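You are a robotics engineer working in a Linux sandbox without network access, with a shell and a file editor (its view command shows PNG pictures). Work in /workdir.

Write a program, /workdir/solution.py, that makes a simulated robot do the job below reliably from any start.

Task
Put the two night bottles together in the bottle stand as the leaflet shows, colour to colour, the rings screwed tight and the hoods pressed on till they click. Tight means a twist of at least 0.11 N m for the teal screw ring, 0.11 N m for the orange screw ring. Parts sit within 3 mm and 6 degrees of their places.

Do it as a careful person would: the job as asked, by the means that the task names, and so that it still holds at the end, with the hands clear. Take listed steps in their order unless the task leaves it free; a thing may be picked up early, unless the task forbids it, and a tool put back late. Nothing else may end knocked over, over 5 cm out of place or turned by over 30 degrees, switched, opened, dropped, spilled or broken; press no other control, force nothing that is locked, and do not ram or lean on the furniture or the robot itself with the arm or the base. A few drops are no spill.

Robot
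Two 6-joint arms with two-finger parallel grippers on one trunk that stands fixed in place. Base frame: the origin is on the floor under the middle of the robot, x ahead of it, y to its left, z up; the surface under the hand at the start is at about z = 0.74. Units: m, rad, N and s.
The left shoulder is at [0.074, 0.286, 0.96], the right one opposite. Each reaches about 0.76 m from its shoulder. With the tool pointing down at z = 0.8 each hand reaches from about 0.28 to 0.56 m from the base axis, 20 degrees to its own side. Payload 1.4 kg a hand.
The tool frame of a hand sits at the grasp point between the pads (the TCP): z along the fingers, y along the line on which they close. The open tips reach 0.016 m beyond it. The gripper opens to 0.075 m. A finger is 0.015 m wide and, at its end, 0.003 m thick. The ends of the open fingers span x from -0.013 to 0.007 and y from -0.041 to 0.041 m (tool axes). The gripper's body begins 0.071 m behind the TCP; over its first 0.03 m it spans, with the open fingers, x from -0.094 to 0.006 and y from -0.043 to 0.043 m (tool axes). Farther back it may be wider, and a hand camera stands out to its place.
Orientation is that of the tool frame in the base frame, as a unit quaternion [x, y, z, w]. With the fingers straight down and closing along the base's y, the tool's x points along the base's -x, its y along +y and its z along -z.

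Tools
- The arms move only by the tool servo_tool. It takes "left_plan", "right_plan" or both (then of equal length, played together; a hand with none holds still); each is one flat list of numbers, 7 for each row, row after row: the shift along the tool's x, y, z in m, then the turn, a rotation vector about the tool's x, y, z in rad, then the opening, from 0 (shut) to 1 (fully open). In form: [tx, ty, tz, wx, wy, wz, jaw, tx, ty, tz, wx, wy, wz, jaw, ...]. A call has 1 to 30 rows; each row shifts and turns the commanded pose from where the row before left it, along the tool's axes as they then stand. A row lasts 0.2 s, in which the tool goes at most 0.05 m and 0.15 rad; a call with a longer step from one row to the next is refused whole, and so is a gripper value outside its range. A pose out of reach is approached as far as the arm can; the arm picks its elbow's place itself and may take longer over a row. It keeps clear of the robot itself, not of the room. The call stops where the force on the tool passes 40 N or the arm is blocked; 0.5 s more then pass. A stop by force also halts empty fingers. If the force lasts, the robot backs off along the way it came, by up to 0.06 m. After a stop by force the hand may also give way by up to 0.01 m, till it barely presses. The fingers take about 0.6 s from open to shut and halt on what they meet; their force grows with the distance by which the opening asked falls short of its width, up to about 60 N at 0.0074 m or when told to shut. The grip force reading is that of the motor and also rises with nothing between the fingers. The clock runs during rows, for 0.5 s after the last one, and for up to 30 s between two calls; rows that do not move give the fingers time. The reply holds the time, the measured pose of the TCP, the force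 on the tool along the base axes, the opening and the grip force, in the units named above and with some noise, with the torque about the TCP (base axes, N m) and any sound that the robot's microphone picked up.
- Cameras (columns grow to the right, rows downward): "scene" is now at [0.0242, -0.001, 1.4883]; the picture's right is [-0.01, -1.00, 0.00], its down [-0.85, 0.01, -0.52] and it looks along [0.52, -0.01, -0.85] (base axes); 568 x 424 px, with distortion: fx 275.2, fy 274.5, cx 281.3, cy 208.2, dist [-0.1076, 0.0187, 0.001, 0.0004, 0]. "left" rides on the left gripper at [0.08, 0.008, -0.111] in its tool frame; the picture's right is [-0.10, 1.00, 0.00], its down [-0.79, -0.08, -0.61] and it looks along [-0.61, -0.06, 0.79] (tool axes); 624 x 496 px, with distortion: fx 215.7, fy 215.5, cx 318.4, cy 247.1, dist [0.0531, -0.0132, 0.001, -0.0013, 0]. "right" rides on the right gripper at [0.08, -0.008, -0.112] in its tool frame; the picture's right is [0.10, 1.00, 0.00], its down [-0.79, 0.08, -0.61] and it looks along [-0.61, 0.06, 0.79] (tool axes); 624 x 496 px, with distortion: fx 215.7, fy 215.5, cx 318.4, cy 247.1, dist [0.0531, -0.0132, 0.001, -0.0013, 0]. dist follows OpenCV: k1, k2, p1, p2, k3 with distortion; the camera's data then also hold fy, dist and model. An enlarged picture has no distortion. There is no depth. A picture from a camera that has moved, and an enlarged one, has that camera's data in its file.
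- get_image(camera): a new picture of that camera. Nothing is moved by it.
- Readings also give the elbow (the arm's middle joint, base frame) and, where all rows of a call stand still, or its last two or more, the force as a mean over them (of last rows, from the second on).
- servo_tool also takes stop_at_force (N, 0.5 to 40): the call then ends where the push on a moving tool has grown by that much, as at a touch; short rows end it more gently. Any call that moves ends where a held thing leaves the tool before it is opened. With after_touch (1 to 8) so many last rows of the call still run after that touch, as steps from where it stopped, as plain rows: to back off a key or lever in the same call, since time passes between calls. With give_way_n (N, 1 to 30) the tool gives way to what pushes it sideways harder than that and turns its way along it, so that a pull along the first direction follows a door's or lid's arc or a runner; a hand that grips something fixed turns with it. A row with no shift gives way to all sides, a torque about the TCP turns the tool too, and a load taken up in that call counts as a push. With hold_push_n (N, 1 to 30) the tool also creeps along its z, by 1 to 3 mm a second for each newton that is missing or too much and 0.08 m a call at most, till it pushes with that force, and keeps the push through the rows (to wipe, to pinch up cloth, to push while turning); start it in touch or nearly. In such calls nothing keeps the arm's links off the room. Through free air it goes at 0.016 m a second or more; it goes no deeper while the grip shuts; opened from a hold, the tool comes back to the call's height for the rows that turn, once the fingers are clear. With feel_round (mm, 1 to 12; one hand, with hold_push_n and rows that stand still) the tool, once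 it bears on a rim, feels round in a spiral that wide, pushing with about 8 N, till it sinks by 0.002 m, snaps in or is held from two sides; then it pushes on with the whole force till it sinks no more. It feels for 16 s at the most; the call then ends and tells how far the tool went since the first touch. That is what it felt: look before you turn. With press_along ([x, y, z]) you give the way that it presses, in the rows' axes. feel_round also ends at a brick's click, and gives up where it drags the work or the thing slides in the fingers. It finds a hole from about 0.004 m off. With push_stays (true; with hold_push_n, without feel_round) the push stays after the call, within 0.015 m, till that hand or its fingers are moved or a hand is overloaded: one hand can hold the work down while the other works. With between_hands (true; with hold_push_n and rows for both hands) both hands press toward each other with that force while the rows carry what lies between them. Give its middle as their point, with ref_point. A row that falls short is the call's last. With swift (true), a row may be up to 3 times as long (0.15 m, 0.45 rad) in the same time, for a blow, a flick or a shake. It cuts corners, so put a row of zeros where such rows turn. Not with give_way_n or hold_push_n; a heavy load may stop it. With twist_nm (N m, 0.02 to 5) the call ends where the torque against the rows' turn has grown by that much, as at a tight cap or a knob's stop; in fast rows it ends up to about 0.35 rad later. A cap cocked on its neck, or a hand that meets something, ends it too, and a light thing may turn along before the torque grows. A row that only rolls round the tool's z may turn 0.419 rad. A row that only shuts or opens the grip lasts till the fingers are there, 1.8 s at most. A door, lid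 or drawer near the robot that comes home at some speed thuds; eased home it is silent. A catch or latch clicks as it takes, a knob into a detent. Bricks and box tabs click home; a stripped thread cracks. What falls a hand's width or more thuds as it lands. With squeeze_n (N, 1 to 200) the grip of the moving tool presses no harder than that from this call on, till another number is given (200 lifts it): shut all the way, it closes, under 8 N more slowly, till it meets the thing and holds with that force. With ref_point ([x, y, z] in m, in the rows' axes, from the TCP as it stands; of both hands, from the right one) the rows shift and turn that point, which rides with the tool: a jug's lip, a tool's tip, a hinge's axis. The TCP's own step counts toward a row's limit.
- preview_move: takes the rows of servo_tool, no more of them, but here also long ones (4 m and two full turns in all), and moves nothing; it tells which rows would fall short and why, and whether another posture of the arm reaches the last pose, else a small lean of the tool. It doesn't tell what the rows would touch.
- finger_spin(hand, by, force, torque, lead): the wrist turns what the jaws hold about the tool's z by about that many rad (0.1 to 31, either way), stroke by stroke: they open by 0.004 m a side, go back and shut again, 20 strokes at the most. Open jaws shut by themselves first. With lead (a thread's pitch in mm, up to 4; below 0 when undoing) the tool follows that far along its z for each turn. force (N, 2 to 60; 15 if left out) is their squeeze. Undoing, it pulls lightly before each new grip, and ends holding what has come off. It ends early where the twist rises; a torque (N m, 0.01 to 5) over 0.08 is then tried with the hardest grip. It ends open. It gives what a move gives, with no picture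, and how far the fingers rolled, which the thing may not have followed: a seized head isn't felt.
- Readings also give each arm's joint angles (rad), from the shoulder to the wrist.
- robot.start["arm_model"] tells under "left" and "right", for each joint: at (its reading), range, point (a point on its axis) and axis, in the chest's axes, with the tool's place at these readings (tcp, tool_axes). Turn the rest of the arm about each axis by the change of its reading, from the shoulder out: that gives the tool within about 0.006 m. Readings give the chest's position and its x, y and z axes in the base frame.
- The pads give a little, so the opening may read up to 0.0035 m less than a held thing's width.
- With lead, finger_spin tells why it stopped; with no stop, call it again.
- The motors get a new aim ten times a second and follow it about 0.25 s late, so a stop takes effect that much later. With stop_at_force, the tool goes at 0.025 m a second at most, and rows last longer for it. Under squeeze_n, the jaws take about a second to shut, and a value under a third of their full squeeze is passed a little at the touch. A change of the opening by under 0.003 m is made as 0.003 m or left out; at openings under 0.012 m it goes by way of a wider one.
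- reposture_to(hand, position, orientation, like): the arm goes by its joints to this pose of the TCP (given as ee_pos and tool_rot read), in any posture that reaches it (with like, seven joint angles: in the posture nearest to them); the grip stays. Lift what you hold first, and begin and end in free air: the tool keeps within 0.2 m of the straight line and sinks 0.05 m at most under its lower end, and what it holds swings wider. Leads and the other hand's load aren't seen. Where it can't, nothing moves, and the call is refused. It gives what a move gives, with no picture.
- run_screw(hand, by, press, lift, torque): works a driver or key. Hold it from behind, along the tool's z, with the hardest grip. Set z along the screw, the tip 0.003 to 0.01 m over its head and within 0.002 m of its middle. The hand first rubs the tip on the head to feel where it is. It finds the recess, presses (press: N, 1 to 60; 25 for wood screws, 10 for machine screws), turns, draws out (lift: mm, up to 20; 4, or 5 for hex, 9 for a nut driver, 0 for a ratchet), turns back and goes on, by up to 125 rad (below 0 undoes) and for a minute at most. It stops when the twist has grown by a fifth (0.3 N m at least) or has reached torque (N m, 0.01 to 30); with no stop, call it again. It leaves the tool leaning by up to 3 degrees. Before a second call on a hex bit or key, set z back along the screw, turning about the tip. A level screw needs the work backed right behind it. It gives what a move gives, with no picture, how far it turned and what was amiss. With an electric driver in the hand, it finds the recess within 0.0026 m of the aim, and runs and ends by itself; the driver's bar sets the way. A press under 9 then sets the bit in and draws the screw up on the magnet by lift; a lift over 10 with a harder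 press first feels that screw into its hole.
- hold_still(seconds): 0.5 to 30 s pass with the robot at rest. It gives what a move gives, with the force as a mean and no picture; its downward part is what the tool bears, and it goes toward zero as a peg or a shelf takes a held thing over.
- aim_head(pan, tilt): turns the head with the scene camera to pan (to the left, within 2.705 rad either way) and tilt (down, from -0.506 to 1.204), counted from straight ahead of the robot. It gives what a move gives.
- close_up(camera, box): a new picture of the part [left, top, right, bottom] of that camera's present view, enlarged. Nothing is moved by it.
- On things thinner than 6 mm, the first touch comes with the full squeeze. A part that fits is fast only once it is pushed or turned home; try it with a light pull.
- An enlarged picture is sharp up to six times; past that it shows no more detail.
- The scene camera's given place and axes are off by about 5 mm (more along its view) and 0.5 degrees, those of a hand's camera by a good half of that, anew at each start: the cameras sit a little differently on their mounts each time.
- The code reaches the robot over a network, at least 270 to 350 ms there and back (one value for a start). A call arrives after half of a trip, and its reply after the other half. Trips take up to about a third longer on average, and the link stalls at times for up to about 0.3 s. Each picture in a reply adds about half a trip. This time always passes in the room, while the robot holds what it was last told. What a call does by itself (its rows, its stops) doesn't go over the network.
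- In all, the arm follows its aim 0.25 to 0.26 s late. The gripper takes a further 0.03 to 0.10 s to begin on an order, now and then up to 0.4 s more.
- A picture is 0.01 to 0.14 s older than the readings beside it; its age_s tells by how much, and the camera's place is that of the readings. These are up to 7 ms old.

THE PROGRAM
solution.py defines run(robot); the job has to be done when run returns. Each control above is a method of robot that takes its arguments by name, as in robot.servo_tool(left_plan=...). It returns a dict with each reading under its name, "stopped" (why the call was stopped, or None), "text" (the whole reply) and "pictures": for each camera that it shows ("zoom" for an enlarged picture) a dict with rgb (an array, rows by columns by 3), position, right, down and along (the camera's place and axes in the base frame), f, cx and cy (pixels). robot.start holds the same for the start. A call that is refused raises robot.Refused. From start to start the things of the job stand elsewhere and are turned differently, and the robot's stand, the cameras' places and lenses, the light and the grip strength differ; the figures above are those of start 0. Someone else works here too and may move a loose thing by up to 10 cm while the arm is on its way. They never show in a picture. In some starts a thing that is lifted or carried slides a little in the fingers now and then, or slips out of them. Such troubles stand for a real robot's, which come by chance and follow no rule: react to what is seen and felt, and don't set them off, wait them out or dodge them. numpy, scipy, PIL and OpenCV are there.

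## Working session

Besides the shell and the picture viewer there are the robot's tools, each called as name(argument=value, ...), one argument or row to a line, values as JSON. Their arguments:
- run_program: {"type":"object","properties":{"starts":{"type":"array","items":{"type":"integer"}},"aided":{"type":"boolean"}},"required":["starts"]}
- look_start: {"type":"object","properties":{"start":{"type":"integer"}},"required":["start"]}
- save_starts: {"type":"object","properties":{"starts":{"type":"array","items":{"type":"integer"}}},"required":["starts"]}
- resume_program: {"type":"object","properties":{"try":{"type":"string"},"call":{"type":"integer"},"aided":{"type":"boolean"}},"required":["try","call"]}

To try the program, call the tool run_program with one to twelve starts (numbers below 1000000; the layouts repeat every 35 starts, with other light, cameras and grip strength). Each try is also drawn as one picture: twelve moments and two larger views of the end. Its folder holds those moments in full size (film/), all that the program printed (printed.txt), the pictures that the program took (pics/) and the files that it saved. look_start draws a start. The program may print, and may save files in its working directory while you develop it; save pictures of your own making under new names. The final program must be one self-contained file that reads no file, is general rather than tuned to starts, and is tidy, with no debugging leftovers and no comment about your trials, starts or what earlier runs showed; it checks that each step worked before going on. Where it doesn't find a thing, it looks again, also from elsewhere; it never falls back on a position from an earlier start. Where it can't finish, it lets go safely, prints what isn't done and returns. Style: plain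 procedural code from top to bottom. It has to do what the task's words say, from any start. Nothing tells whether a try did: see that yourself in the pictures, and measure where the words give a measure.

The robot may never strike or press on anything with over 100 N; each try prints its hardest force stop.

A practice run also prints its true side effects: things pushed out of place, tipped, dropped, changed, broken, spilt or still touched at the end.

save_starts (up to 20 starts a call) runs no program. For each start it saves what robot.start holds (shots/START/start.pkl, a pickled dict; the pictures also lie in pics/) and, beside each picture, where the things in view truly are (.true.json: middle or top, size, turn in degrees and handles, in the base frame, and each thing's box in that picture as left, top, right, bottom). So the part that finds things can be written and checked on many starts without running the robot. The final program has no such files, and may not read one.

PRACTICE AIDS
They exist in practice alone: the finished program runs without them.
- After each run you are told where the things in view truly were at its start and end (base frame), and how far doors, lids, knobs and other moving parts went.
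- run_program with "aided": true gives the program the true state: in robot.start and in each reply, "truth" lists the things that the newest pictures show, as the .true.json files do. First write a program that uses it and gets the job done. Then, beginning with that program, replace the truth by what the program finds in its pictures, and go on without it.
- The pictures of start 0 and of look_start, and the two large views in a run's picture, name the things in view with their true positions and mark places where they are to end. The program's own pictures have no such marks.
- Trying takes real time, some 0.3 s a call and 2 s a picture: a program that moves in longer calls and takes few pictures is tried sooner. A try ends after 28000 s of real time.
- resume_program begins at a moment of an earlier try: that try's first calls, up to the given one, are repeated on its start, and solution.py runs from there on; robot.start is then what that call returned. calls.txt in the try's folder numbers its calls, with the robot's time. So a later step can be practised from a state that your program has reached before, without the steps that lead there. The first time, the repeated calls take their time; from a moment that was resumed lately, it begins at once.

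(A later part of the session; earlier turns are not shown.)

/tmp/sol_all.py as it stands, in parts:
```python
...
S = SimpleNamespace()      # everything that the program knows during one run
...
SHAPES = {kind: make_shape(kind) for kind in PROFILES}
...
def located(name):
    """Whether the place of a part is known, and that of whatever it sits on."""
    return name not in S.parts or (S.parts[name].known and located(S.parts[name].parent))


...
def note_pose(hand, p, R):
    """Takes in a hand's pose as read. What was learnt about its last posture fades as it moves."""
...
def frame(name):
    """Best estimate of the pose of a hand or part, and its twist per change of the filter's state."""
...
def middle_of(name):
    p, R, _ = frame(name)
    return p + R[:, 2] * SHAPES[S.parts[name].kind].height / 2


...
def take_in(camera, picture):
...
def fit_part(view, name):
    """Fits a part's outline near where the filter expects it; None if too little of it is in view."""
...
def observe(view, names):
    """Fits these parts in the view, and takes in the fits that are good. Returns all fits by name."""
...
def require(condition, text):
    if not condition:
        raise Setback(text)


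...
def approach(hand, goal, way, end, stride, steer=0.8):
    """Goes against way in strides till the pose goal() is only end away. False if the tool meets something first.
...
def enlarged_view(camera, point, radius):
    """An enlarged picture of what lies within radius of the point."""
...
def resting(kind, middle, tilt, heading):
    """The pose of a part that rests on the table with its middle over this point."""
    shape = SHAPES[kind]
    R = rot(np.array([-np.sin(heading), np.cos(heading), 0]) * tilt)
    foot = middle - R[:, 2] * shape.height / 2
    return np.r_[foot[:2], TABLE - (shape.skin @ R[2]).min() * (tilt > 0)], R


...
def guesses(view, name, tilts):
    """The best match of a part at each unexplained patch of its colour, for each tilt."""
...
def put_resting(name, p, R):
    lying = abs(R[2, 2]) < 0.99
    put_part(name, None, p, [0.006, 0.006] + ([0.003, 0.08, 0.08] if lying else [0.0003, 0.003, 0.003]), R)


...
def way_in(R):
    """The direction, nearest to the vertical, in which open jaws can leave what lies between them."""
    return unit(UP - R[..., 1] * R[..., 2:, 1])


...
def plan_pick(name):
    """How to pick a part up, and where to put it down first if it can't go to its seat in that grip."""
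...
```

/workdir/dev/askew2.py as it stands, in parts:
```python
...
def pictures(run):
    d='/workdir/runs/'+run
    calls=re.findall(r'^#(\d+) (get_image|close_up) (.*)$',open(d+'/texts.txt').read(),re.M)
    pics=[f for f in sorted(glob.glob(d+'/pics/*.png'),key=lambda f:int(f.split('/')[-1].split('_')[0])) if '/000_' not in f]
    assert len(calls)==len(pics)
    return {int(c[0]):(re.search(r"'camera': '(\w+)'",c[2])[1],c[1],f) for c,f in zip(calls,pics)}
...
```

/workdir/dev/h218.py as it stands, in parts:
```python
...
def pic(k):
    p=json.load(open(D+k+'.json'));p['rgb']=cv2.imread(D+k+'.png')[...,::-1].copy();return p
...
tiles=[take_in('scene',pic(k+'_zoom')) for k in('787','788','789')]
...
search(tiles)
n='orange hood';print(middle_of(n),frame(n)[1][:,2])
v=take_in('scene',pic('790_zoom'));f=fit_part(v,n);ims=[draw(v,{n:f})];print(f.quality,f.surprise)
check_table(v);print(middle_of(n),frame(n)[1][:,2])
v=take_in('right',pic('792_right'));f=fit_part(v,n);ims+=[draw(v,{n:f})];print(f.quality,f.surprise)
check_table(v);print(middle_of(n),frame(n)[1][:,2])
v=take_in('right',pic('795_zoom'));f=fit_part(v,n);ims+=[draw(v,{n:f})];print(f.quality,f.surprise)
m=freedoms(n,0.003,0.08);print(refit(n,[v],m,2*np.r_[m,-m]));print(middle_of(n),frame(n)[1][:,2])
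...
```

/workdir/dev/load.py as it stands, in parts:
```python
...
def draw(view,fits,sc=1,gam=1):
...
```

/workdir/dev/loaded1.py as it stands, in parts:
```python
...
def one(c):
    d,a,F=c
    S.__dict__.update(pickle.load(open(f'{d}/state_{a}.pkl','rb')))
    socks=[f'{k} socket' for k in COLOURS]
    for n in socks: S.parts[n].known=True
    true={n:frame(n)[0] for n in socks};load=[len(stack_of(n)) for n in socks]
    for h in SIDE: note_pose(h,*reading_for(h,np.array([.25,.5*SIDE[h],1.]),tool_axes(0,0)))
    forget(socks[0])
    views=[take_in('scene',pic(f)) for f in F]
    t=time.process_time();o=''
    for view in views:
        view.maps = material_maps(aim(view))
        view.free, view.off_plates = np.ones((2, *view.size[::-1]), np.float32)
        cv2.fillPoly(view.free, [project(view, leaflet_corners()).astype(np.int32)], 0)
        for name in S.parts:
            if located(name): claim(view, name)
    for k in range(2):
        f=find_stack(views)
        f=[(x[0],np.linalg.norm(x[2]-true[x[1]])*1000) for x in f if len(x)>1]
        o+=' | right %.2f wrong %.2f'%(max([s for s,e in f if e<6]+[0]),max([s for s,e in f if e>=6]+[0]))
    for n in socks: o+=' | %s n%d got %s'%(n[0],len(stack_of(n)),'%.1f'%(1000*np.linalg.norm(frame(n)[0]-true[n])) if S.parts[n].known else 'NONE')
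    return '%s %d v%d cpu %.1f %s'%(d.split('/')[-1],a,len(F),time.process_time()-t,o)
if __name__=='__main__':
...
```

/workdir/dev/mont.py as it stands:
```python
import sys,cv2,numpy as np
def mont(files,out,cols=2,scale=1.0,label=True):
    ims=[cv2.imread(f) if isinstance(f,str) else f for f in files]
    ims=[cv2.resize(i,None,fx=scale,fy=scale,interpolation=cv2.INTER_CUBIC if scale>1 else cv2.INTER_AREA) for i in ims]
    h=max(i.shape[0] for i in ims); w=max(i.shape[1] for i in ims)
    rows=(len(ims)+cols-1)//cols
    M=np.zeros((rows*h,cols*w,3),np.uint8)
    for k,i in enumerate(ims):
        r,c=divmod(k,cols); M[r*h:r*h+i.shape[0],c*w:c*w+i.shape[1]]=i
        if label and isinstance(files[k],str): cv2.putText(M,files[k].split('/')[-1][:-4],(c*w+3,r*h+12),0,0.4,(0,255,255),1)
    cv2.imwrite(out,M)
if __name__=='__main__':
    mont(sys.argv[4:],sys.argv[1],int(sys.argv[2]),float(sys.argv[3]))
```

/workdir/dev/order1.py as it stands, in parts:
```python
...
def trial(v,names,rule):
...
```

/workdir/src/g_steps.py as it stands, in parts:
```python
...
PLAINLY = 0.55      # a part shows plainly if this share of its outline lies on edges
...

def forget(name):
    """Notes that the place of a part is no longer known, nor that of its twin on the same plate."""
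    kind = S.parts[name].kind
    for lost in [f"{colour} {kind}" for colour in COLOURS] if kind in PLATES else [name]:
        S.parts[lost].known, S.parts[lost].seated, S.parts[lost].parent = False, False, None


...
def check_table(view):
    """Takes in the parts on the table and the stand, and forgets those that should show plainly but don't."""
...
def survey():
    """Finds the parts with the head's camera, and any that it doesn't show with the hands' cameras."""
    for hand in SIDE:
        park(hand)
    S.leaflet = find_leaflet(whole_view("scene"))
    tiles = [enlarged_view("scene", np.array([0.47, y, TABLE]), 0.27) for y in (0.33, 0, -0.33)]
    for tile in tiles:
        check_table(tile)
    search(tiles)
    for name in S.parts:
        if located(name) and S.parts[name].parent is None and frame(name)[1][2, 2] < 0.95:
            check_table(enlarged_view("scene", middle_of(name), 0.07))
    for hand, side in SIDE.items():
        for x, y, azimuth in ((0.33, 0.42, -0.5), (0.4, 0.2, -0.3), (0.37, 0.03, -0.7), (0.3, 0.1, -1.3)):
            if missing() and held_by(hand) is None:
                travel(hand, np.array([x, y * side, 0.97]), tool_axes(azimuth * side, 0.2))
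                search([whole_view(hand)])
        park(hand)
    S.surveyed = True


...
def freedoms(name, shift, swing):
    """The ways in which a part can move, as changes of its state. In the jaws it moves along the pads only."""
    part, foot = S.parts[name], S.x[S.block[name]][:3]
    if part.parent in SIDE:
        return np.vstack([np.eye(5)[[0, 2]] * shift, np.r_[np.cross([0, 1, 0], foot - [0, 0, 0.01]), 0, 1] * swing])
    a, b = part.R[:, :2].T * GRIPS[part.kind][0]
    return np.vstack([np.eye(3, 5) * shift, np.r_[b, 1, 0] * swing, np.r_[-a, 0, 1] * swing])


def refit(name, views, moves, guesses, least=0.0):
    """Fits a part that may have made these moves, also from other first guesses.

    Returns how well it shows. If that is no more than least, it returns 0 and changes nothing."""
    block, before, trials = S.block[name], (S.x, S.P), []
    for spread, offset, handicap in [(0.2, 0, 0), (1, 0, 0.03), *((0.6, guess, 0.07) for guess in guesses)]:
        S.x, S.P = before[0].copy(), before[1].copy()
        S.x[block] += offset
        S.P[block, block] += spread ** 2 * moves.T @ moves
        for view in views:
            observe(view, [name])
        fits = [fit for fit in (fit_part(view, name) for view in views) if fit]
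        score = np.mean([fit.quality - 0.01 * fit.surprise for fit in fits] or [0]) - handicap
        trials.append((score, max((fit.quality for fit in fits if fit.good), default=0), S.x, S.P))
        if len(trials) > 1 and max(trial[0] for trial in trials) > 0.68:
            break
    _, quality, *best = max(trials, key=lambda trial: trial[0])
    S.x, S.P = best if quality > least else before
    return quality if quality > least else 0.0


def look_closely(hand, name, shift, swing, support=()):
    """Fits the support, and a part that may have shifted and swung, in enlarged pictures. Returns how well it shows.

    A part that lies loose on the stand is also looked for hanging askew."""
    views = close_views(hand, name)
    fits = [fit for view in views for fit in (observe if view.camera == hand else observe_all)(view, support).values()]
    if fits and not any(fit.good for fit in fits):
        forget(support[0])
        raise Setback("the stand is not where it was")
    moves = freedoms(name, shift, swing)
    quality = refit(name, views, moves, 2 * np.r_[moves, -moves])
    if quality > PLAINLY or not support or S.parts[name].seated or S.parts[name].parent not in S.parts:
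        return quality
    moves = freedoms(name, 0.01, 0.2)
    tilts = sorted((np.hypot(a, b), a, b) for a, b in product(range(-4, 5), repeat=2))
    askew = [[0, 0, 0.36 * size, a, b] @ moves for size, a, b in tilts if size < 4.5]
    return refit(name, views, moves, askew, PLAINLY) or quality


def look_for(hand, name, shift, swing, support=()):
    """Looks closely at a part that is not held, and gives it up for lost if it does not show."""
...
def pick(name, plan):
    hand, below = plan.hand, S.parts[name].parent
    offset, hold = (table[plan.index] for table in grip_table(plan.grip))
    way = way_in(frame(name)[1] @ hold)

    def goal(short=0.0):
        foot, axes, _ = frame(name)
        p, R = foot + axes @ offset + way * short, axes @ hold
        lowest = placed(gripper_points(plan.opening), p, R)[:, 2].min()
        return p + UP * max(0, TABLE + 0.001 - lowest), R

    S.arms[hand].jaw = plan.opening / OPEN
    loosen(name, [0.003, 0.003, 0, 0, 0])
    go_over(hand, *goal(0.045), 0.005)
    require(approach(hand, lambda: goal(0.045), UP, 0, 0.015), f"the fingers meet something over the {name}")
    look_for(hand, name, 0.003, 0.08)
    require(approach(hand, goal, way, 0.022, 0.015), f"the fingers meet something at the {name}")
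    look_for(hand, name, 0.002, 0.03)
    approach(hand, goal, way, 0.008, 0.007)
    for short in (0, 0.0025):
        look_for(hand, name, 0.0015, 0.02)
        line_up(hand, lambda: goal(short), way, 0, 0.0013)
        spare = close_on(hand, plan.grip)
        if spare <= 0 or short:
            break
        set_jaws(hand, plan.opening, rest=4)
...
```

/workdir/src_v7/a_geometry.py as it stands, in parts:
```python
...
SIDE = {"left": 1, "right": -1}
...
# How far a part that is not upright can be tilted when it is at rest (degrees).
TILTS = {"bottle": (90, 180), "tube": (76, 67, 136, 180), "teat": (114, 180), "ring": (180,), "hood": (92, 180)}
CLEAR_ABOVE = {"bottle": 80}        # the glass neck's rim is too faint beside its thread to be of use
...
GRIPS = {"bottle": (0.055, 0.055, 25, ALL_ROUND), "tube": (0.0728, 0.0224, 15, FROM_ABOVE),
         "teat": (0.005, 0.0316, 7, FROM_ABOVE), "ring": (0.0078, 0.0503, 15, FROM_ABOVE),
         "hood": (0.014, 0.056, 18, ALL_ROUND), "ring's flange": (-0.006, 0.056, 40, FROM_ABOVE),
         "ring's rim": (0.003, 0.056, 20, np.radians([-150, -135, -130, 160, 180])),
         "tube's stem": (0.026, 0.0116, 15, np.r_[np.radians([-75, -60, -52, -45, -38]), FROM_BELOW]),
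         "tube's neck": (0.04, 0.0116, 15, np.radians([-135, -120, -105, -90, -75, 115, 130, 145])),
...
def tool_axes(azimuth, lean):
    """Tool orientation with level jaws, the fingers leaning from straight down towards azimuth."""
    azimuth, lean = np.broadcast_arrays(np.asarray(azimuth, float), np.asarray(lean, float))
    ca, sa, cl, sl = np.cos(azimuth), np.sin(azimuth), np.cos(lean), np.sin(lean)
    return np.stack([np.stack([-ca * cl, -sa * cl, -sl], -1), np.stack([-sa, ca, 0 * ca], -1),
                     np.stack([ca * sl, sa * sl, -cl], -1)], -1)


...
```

View /tmp/h218.png

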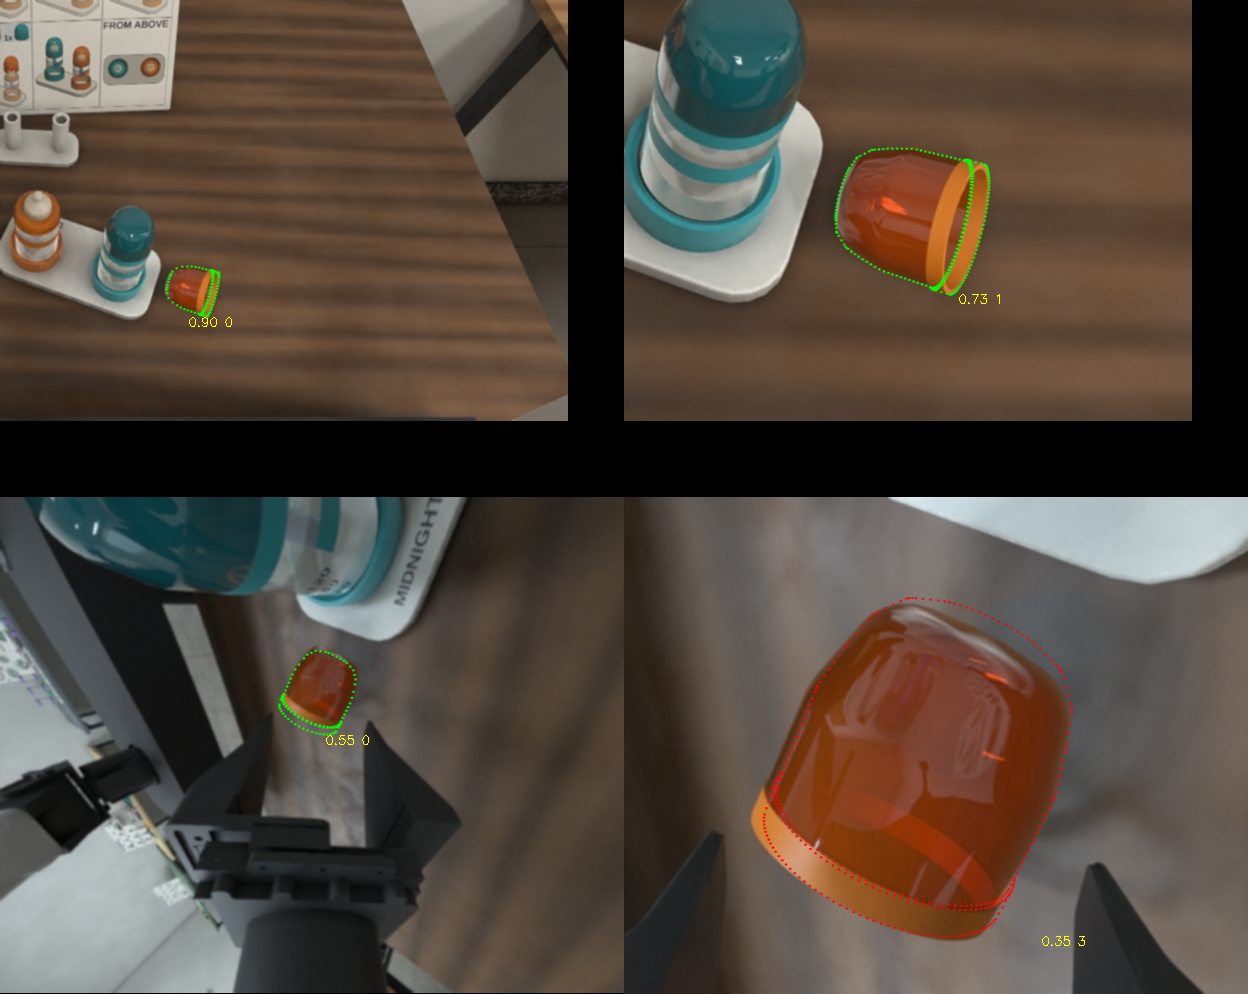

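```bash
cd /workdir && cat > dev/h218b.py <<'E'
exec(open('/workdir/dev/h218.py').read().split("n='orange hood'")[0])
n='orange hood';mid=middle_of(n);ims=[]
for cam,k in (('scene','789_zoom'),('scene','790_zoom'),('right','792_right'),('right','795_zoom')):
  v=take_in(cam,pic(k));before=S.x.copy(),S.P.copy();best=None;print(k)
  for t in (76,84,92,100,108,116):
    out=[]
    for h in range(43,100,8):
        S.x,S.P=before[0].copy(),before[1].copy()
        put_resting(n,*resting('hood',mid,np.radians(t),np.radians(h)))
        f=fit_part(v,n);observe(v,[n]);f=fit_part(v,n);a=frame(n)[1][:,2]
        out.append('%d>%d/%d %.2f'%(h,np.degrees(np.arctan2(a[1],a[0])),np.degrees(np.arccos(a[2])),f.quality))
        if best is None or f.quality>best.quality: best=f
    print(t,' | '.join(out))
  S.x,S.P=before;ims.append(draw(v,{n:best}))
mont(ims,'/tmp/h218.png',2)
E
python dev/h218b.py
```

```text
789_zoom
76 43>43/76 0.33 | 51>49/77 0.34 | 59>60/76 0.41 | 67>72/84 0.85 | 75>74/84 0.88 | 83>82/72 0.61 | 91>85/71 0.63 | 99>87/76 0.52
84 43>43/84 0.31 | 51>51/84 0.31 | 59>60/81 0.43 | 67>71/88 0.89 | 75>74/86 0.86 | 83>75/85 0.91 | 91>90/84 0.43 | 99>96/84 0.44
92 43>48/93 0.42 | 51>50/90 0.35 | 59>59/97 0.65 | 67>71/89 0.88 | 75>73/89 0.90 | 83>78/92 0.63 | 91>89/90 0.41 | 99>98/91 0.43
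100 43>52/99 0.56 | 51>57/100 0.58 | 59>59/99 0.62 | 67>66/100 0.70 | 75>73/101 0.61 | 83>81/100 0.38 | 91>91/100 0.33 | 99>96/99 0.41
108 43>50/107 0.43 | 51>60/109 0.97 | 59>61/109 0.97 | 67>62/109 0.97 | 75>69/105 0.58 | 83>77/106 0.46 | 91>91/108 0.28 | 99>99/108 0.34
116 43>50/117 0.55 | 51>55/117 0.58 | 59>61/110 0.97 | 67>62/110 0.97 | 75>63/110 0.97 | 83>76/110 0.45 | 91>84/112 0.33 | 99>99/116 0.30
790_zoom
76 43>43/76 0.21 | 51>51/76 0.21 | 59>59/76 0.27 | 67>67/76 0.30 | 75>74/85 0.75 | 83>79/76 0.41 | 91>91/76 0.32 | 99>99/76 0.23
84 43>43/84 0.20 | 51>51/84 0.21 | 59>59/84 0.24 | 67>73/86 0.76 | 75>74/86 0.75 | 83>77/83 0.40 | 91>91/84 0.30 | 99>99/84 0.19
92 43>43/92 0.19 | 51>51/92 0.21 | 59>59/95 0.38 | 67>72/88 0.65 | 75>74/86 0.74 | 83>83/91 0.31 | 91>91/92 0.25 | 99>99/92 0.21
100 43>43/100 0.20 | 51>50/100 0.28 | 59>58/99 0.39 | 67>64/105 0.40 | 75>75/100 0.34 | 83>83/99 0.29 | 91>91/100 0.18 | 99>99/100 0.18
108 43>43/108 0.20 | 51>51/108 0.26 | 59>62/109 0.87 | 67>62/109 0.87 | 75>75/107 0.30 | 83>83/108 0.27 | 91>91/108 0.17 | 99>99/108 0.17
116 43>43/116 0.23 | 51>51/116 0.33 | 59>62/109 0.87 | 67>62/109 0.86 | 75>75/116 0.24 | 83>83/116 0.17 | 91>91/116 0.15 | 99>99/116 0.17
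792_right
76 43>47/79 0.49 | 51>50/81 0.52 | 59>53/81 0.50 | 67>64/80 0.37 | 75>75/76 0.34 | 83>83/75 0.31 | 91>91/76 0.33 | 99>99/76 0.31
84 43>49/90 0.52 | 51>53/90 0.54 | 59>55/90 0.56 | 67>61/87 0.36 | 75>72/86 0.37 | 83>83/84 0.31 | 91>91/84 0.34 | 99>99/84 0.30
92 43>49/93 0.52 | 51>52/93 0.55 | 59>57/96 0.55 | 67>61/97 0.55 | 75>73/92 0.38 | 83>83/91 0.29 | 91>91/92 0.31 | 99>99/92 0.33
100 43>49/97 0.55 | 51>54/99 0.58 | 59>60/105 0.88 | 67>63/105 0.90 | 75>72/99 0.39 | 83>78/102 0.35 | 91>91/100 0.32 | 99>99/100 0.33
108 43>45/106 0.42 | 51>58/109 0.85 | 59>60/108 0.90 | 67>63/108 0.86 | 75>65/108 0.83 | 83>80/108 0.34 | 91>91/108 0.26 | 99>99/108 0.33
116 43>44/111 0.40 | 51>57/115 0.58 | 59>60/111 0.90 | 67>62/110 0.88 | 75>64/110 0.86 | 83>79/117 0.41 | 91>91/116 0.32 | 99>99/116 0.29
795_zoom
76 43>43/76 0.26 | 51>51/76 0.30 | 59>59/76 0.18 | 67>67/76 0.14 | 75>75/76 0.15 | 83>83/75 0.13 | 91>91/76 0.14 | 99>99/76 0.10
84 43>43/84 0.27 | 51>51/84 0.27 | 59>59/84 0.20 | 67>67/84 0.17 | 75>75/84 0.14 | 83>83/84 0.14 | 91>91/84 0.15 | 99>99/84 0.14
92 43>43/92 0.22 | 51>51/92 0.27 | 59>59/92 0.26 | 67>67/92 0.18 | 75>75/92 0.17 | 83>83/91 0.15 | 91>91/92 0.16 | 99>99/92 0.13
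100 43>43/100 0.20 | 51>50/100 0.26 | 59>60/103 0.56 | 67>67/100 0.32 | 75>75/100 0.16 | 83>83/99 0.18 | 91>91/100 0.13 | 99>99/100 0.14
108 43>43/108 0.20 | 51>51/108 0.21 | 59>59/107 0.56 | 67>64/107 0.52 | 75>75/107 0.30 | 83>83/108 0.21 | 91>91/108 0.15 | 99>99/108 0.16
116 43>43/116 0.15 | 51>51/116 0.21 | 59>59/111 0.52 | 67>63/111 0.46 | 75>75/116 0.22 | 83>83/116 0.16 | 91>91/116 0.14 | 99>99/116 0.13
```

View /tmp/h218.png

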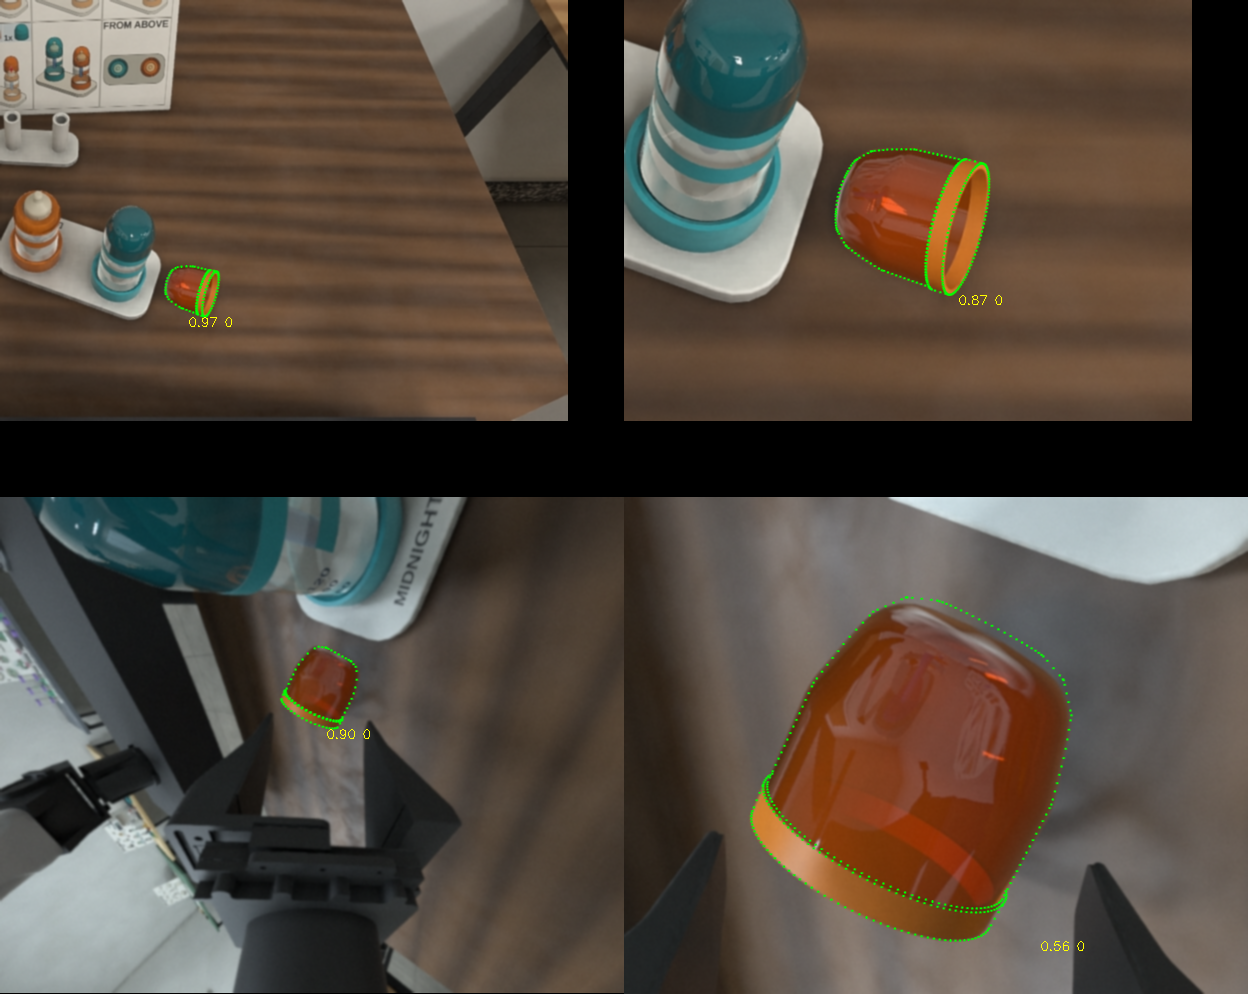

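```bash
cd /workdir && cat dev/ed.py; python - <<'E'
import re
def sub(f,a,b):
    t=open(f).read();assert t.count(a)==1,(f,a,t.count(a));open(f,'w').write(t.replace(a,b))
sub('src/a_geometry.py','"hood": (92, 180)}','"hood": (92, 109, 180)}')
g='src/g_steps.py'
sub(g,'''    for name in S.parts:
        if located(name) and S.parts[name].parent is None and frame(name)[1][2, 2] < 0.95:
            check_table(enlarged_view("scene", middle_of(name), 0.07))
''','''    for name in filter(fallen, S.parts):
        view = enlarged_view("scene", middle_of(name), 0.07)
        refit_askew(name, [view], 0.45)
        check_table(view)
''')
sub(g,'''def forget(name):''','''def fallen(name):
    """Whether a part is on the table, but not upright."""
    return S.parts[name].known and S.parts[name].parent is None and frame(name)[1][2, 2] < 0.95


def forget(name):''')
sub(g,'''    a, b = part.R[:, :2].T * GRIPS[part.kind][0]
''','''    a, b = part.R[:, :2].T * (SHAPES[part.kind].height / 2 if fallen(name) else GRIPS[part.kind][0])
''')
sub(g,'''def refit(name, views, moves, guesses, least=0.0):
    """Fits a part that may have made these moves, also from other first guesses.
''','''def refit(name, views, moves, guesses, least=0.0, enough=0.68):
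    """Fits a part that may have made these moves, also from other first guesses until a fit is good enough.
''')
sub(g,'''max(trial[0] for trial in trials) > 0.68:''','''max(trial[0] for trial in trials) > enough:''')
sub(g,'''def look_closely(hand, name, shift, swing, support=()):
    """Fits the support, and a part that may have shifted and swung, in enlarged pictures. Returns how well it shows.

    A part that lies loose on the stand is also looked for hanging askew."""
''','''def refit_askew(name, views, least):
    """Fits a part from first guesses that are tilted every way. On the stand, a tilted part also rides higher."""
    shift, swing, reach, lift, enough = (0.004, 0.14, 3.5, 0, 0.85) if fallen(name) else (0.01, 0.2, 4.5, 0.36, 0.68)
    moves = freedoms(name, shift, swing)
    tilts = sorted((np.hypot(a, b), a, b) for a, b in product(range(-4, 5), repeat=2))
    return refit(name, views, moves, [[0, 0, lift * size, a, b] @ moves for size, a, b in tilts if size < reach],
                 least, enough)


def look_closely(hand, name, shift, swing, support=()):
    """Fits the support, and a part that may have shifted and swung, in enlarged pictures. Returns how well it shows.

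    A part that has fallen over, or lies loose on the stand, is also looked for askew."""
''')
sub(g,'''    if quality > PLAINLY or not support or S.parts[name].seated or S.parts[name].parent not in S.parts:
        return quality
    moves = freedoms(name, 0.01, 0.2)
    tilts = sorted((np.hypot(a, b), a, b) for a, b in product(range(-4, 5), repeat=2))
    askew = [[0, 0, 0.36 * size, a, b] @ moves for size, a, b in tilts if size < 4.5]
    return refit(name, views, moves, askew, PLAINLY) or quality
''','''    if fallen(name) and not quality:
        return refit_askew(name, views, 0.4)
    if quality > PLAINLY or not support or S.parts[name].seated or S.parts[name].parent not in S.parts:
        return quality
    return refit_askew(name, views, PLAINLY) or quality
''')
sub(g,'''    way = way_in(frame(name)[1] @ hold)

    def goal(short''','''    way, axis = way_in(frame(name)[1] @ hold), frame(name)[1][:, 2]

    def goal(short''')
sub(g,'''    look_for(hand, name, 0.003, 0.08)
    require(approach(hand, goal, way, 0.022''','''    look_for(hand, name, 0.003, 0.08)
    require(frame(name)[1][:, 2] @ axis > 0.98, f"the {name} lies otherwise than it seemed")
    require(approach(hand, goal, way, 0.022''')
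E
cat > dev/h218c.py <<'E'
exec(open('/workdir/dev/h218.py').read().split("n='orange hood'")[0])
n='orange hood';mid=middle_of(n)
def say(t):
    a=frame(n)[1][:,2];print(t,middle_of(n),'heading %d tilt %d'%(np.degrees(np.arctan2(a[1],a[0])),np.degrees(np.arccos(a[2]))),'cpu %.1f'%time.process_time())
say('search')
b=S.x.copy(),S.P.copy()
for cam,k in (('scene','790_zoom'),('right','795_zoom')):
    S.x,S.P=b[0].copy(),b[1].copy()
    put_resting(n,*resting('hood',mid,np.radians(89),np.radians(73)));observe(tiles[2],[n]);say('wrong')
    v=take_in(cam,pic(k));print(refit_askew(n,[v],0.4));say(k)
for h in SIDE: note_pose(h,np.array([0.25,0.5*SIDE[h],1.0]),tool_axes(0,0))
p,stops=plan_pick(n);print(p,np.degrees(GRIPS[p.grip][3][p.index[0]]),stops is not None)
E
python dev/h218c.py
```

```text
def sub(f,a,b):
    f='/workdir/'+f;s=open(f).read();assert s.count(a)==1,(f,a,s.count(a));open(f,'w').write(s.replace(a,b))
def between(f,a,b,new):
    f='/workdir/'+f;s=open(f).read();i=s.index(a);j=s.index(b,i+1) if b else len(s);open(f,'w').write(s[:i]+new+s[j:])
search [ 0.3418 -0.2002  0.767 ] heading 61 tilt 109 cpu 4.0
wrong [ 0.3408 -0.2006  0.769 ] heading 72 tilt 89 cpu 4.1
0.864963503649635
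790_zoom [ 0.3409 -0.2     0.7675] heading 62 tilt 109 cpu 8.8
wrong [ 0.3408 -0.2006  0.769 ] heading 72 tilt 89 cpu 8.9
0.5605658378833093
795_zoom [ 0.3402 -0.201   0.7688] heading 60 tilt 107 cpu 15.0Traceback (most recent call last):
  File "/workdir/dev/h218c.py", line 12, in <module>
    p,stops=plan_pick(n);print(p,np.degrees(GRIPS[p.grip][3][p.index[0]]),stops is not None)
            ~~~~~~~~~^^^
  File "/tmp/sol_all.py", line 1304, in plan_pick
    require(best is not None, f"the {name} can't be reached")
    ~~~~~~~^^^^^^^^^^^^^^^^^^^^^^^^^^^^^^^^^^^^^^^^^^^^^^^^^^
  File "/tmp/sol_all.py", line 657, in require
    raise Setback(text)
load.Setback: the orange hood can't be reached
```

```bash
cd /workdir && ls -lt dev/*.py | head -30; for f in spare1 plan3 reach1; do echo "== $f"; cat dev/$f.py; done; nproc; free -g
```

```text
-rw-r--r-- 1 agent agent   741 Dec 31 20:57 dev/h218c.py
-rw-r--r-- 1 agent agent   828 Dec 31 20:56 dev/h218b.py
-rw-r--r-- 1 agent agent  1461 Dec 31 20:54 dev/h218.py
-rw-r--r-- 1 agent agent 92696 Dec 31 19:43 dev/solution_v7.py
-rw-r--r-- 1 agent agent  8385 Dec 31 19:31 dev/devrun.py
-rw-r--r-- 1 agent agent  1146 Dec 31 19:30 dev/r110.py
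-rw-r--r-- 1 agent agent  1426 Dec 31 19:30 dev/jam2.py
-rw-r--r-- 1 agent agent  1953 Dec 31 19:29 dev/jam.py
-rw-r--r-- 1 agent agent  1016 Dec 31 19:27 dev/retry.py
-rw-r--r-- 1 agent agent   789 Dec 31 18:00 dev/qdist.py
-rw-r--r-- 1 agent agent  1048 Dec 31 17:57 dev/askew3.py
-rw-r--r-- 1 agent agent  1521 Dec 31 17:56 dev/askew2.py
-rw-r--r-- 1 agent agent   874 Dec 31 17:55 dev/zdist.py
-rw-r--r-- 1 agent agent  1612 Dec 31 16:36 dev/askew1.py
-rw-r--r-- 1 agent agent 88319 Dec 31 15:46 dev/solution_prev.py
-rw-r--r-- 1 agent agent  1475 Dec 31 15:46 dev/chk2.py
-rw-r--r-- 1 agent agent   441 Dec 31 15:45 dev/chk1.py
-rw-r--r-- 1 agent agent   781 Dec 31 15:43 dev/width1.py
-rw-r--r-- 1 agent agent  1268 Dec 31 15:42 dev/reach1.py
-rw-r--r-- 1 agent agent   441 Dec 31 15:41 dev/leftt.py
-rw-r--r-- 1 agent agent  2328 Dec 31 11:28 dev/order1.py
-rw-r--r-- 1 agent agent  1241 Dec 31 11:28 dev/pose1.py
-rw-r--r-- 1 agent agent  1609 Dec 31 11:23 dev/loaded1.py
-rw-r--r-- 1 agent agent  1302 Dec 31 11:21 dev/loaded0.py
-rw-r--r-- 1 agent agent 88319 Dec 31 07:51 dev/solution_033.py
-rw-r--r-- 1 agent agent   270 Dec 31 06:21 dev/build.py
-rw-r--r-- 1 agent agent   704 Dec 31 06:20 dev/spare1.py
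-rw-r--r-- 1 agent agent  1044 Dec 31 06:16 dev/st5.py
-rw-r--r-- 1 agent agent   560 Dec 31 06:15 dev/st4.py
-rw-r--r-- 1 agent agent   348 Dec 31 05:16 dev/miss1.py
== spare1
import sys,re;sys.path.insert(0,'/workdir/dev')
from load import *
for d in sorted(glob.glob(f'/workdir/runs/{sys.argv[1]}_start*')):
    if not os.path.exists(d+'/texts.txt'): continue
    o=[]
    for t in open(d+'/texts.txt').read().split('\n\n'):
        m=re.match(r"#(\d+) (\w+) (.*)",t)
        if m and m[2]=='servo_tool':
            h='right' if 'right_plan' in m[3] else 'left'
            q=eval(re.search(h+r'_joint angles: (.*)',t)[1]);b=q[3]-FOREARM_BEND
            sp=UPPER_ARM+FOREARM-np.sqrt(UPPER_ARM**2+FOREARM**2+2*UPPER_ARM*FOREARM*np.cos(b))
            if sp<0.009: o.append((int(m[1]),round(sp*1000,1)))
    if o: print(d[-12:],len(o),min(o,key=lambda x:x[1]),o[0][0],o[-1][0])
== plan3
from plan2 import *
import load
for s,n,hand in ((0,'teal hood','left'),(10,'teal teat','right'),(12,'teal ring','left')):
    upto(s,n);k=S.parts[n].kind;foot=frame(n)[0];print('--',s,n,foot,'leaflet',S.leaflet[0],np.degrees(np.arctan2(S.leaflet[1][1,0],S.leaflet[1][0,0])))
    load.LEANS=np.radians(np.arange(28,58,2.));p,R=grip_table(k);p=p+foot
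    for li,l in enumerate(load.LEANS):
        m=reach_margin(hand,p[li],R[li]);a=m.argmax();pts=placed(gripper_points(jaw_widths(k)[1]),p[li,a],R[li,a]);sp=solve_arm(hand,p[li,a],R[li,a])
        print('  lean %d az %d margin %.3f spare %.1f mm; table clear body %.1f; obstacle %.1f'%(np.degrees(l),a*10,m[a],sp[1]*1000,(pts[-len(BODY_POINTS):,2].min()-TABLE)*1000,free_distance(pts,[n]).min()*1000),np.round(sp[0],2))
== reach1
import sys;sys.path.insert(0,'/workdir/dev')
from load import *
def new_margin(hand,p,R):
    error=S.x[S.block[hand]]
    R=R@rot(-error[12:15])
    joints,spare=solve_arm(hand,p-R@error[9:12]-error[15:],R)
    joints=joints-error[:6]
    return np.minimum(np.minimum(joints - JOINT_LOW, JOINT_HIGH - joints).min(-1), spare * 4.5)
def exact(hand,p,R):
    joints,spare=solve_arm(hand,*reading_for(hand,p,R))
    return np.minimum(np.minimum(joints - JOINT_LOW, JOINT_HIGH - joints).min(-1), spare * 4.5)
rng=np.random.default_rng(0)
for run,n,hand in (('036_start135',88,'right'),('036_start133',556,'left'),('036_start129',333,'left'),('036_start129',333,'right')):
    S.__dict__.update(pickle.load(open(f'/workdir/runs/{run}/state_{n}.pkl','rb')))
    print(run,np.round(S.x[S.block[hand]],3),np.round(S.x[S.block[hand+' posture']],3))
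    E=[]
    while len(E)<300:
        p=np.array([rng.uniform(.3,.65),rng.uniform(-.1,.45)*SIDE[hand],rng.uniform(.76,.93)]);R=tool_axes(rng.uniform(0,6.28),rng.uniform(0,0.8))
        e=exact(hand,p,R)
        if 0<e<0.15: E.append((reach_margin(hand,p,R)-e,new_margin(hand,p,R)-e))
    E=np.array(E);print(' old rms %.3f max %.3f  new rms %.3f max %.3f'%(E[:,0].std(),np.abs(E[:,0]).max(),E[:,1].std(),np.abs(E[:,1]).max()))
2
               total        used        free      shared  buff/cache   available
Mem:               3           0           3           0           0           3
Swap:              0           0           0
```

```bash
cd /workdir && cat dev/plan2.py; echo ======; cat dev/pose1.py; echo =====; grep -h "found" runs/0[34]*/log.txt 2>/dev/null | grep -v "tilt 0 " | awk '{print $4, $9, $10}' | sort | uniq -c | sort -k2,2 -k4,4n | head -80
```

```text
from plan1 import *
def upto(s,target):
    setup(s)
    for k,(base,h,depth,_) in SEATS.items():
        for c in COLOURS:
            n=f'{c} {k}'
            if k==target.split()[1]: return
            put_part(n,f'{c} {base}',UP*h,[.001]*5);S.parts[n].seated=True
def show(n,top=4):
    k=S.parts[n].kind;start=frame(n)[:2]
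    print(n,'at',np.round(start[0],3),'axis',np.round(start[1][:,2],2),'leaflet',S.leaflet and S.leaflet[0])
    print('   near:',[(m,np.round(middle_of(m)[:2],3).tolist()) for m in S.parts if m!=n and located(m) and S.parts[m].parent is None and np.linalg.norm((middle_of(m)-middle_of(n))[:2])<.13])
    for g in (k,*SPARE_GRIPS.get(k,())):
        rows=[]
        for hand in SIDE:
            p,R=grip_table(g);p,R=start[0]+p@start[1].T,start[1]@R;way=way_in(R)
            m=np.min([reach_margin(hand,p+sh,R) for sh in(-.004*UP,way*.04,UP*.045)],0)
            pts=gripper_points(jaw_widths(g)[1]);need=np.interp(pts[:,2],[-.06,.01],[.007,.002])
            for i,j in np.argwhere((m>0.03)&(way[...,2]>.5)&(R[...,2,2]<.1)):
                c=placed(pts,p[i,j]+way[i,j]*np.array([0,.012,.03,.055])[:,None],R[i,j]);fd=free_distance(c,[n])-need;t=c[0,:,2]-TABLE-need
                rows.append((min(fd.min(),t.min()),'%s lean %d az %d slant %d m %.2f table %.1f %s obst %.1f %s'%(hand,round(np.degrees(GRIPS[g][3][i])),j*10,np.degrees(np.arccos(-R[i,j,2,2])),m[i,j],t.min()*1000,np.round(pts[t.argmin()]*1000),fd.min()*1000,np.round(pts[fd.min(0).argmin()]*1000))))
        for r in sorted(rows)[::-1][:top]: print('   ',g,r[1])
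if __name__=='__main__':
  for s,n in ((7,'teal tube'),(26,'orange tube'),(11,'teal tube'),(19,'orange tube')):
    upto(s,n);print('--',s);show(n)
======
from loaded0 import *
S.__dict__.update(pickle.load(open('/workdir/runs/034_start125/state_402.pkl','rb')))
for x,y,az in ((0.33, 0.42, -0.5), (0.4, 0.2, -0.3), (0.4, 0.0, -0.7), (0.3, 0.1, -1.3),(0.35,0.03,-0.7),(0.37,0.03,-0.7)):
    for lean in (0.1,0.2,0.3):
        p,R=np.array([x,y,0.97]),tool_axes(az,lean);q,sp=solve_arm('left',p,R)
        print(x,y,az,lean,q,'%.3f'%sp,'margin %.2f'%np.minimum(q-JOINT_LOW,JOINT_HIGH-q).min())
for x,y in ((.25,.5),(.25,.45),(.25,.35),(.25,.25)):
    q,sp=solve_arm('left',np.array([x,y,1.]),tool_axes(0,0));print(x,y,q,'margin %.2f'%np.minimum(q-JOINT_LOW,JOINT_HIGH-q).min())
v=take_in('right',pic('/workdir/runs/034_start125/pics/478_right.png'))
S.parts['orange ring'].known=False
D={n:np.linalg.norm(middle_of(n)-v.p) for n,pt in S.parts.items() if located(n) and in_picture(v,middle_of(n),-40)}
names=sorted(D,key=D.get);b=S.x,S.P
for number in range(6):
    S.x,S.P=b[0].copy(),b[1].copy()
    if number: loosen('right posture',4*POSTURE_ERROR)
    k=max(number-1,0);f=observe(v,names[k:]+names[:k])
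    print(number,'%.2f'%np.mean([x.quality for x in f.values()]),' '.join('%s:%.2f/%d'%(n[0]+n.split()[1][:3],x.quality,x.surprise) for n,x in f.items()),np.round(frame('right')[0]*1000,1))
=====
      1 hood 93 true
      2 hood 179 true
      2 hood 94 true
      3 hood 92 true
      5 ring 180 true
      1 teat 112 true
      1 teat 117 true
      1 tube 136 true
      1 tube 179 true
      1 tube 65 true
      1 tube 74 true
      1 tube 78 true
      2 tube 73 true
      3 tube 77 true
      4 tube 66 true
      7 tube 75 true
      7 tube 76 true
```

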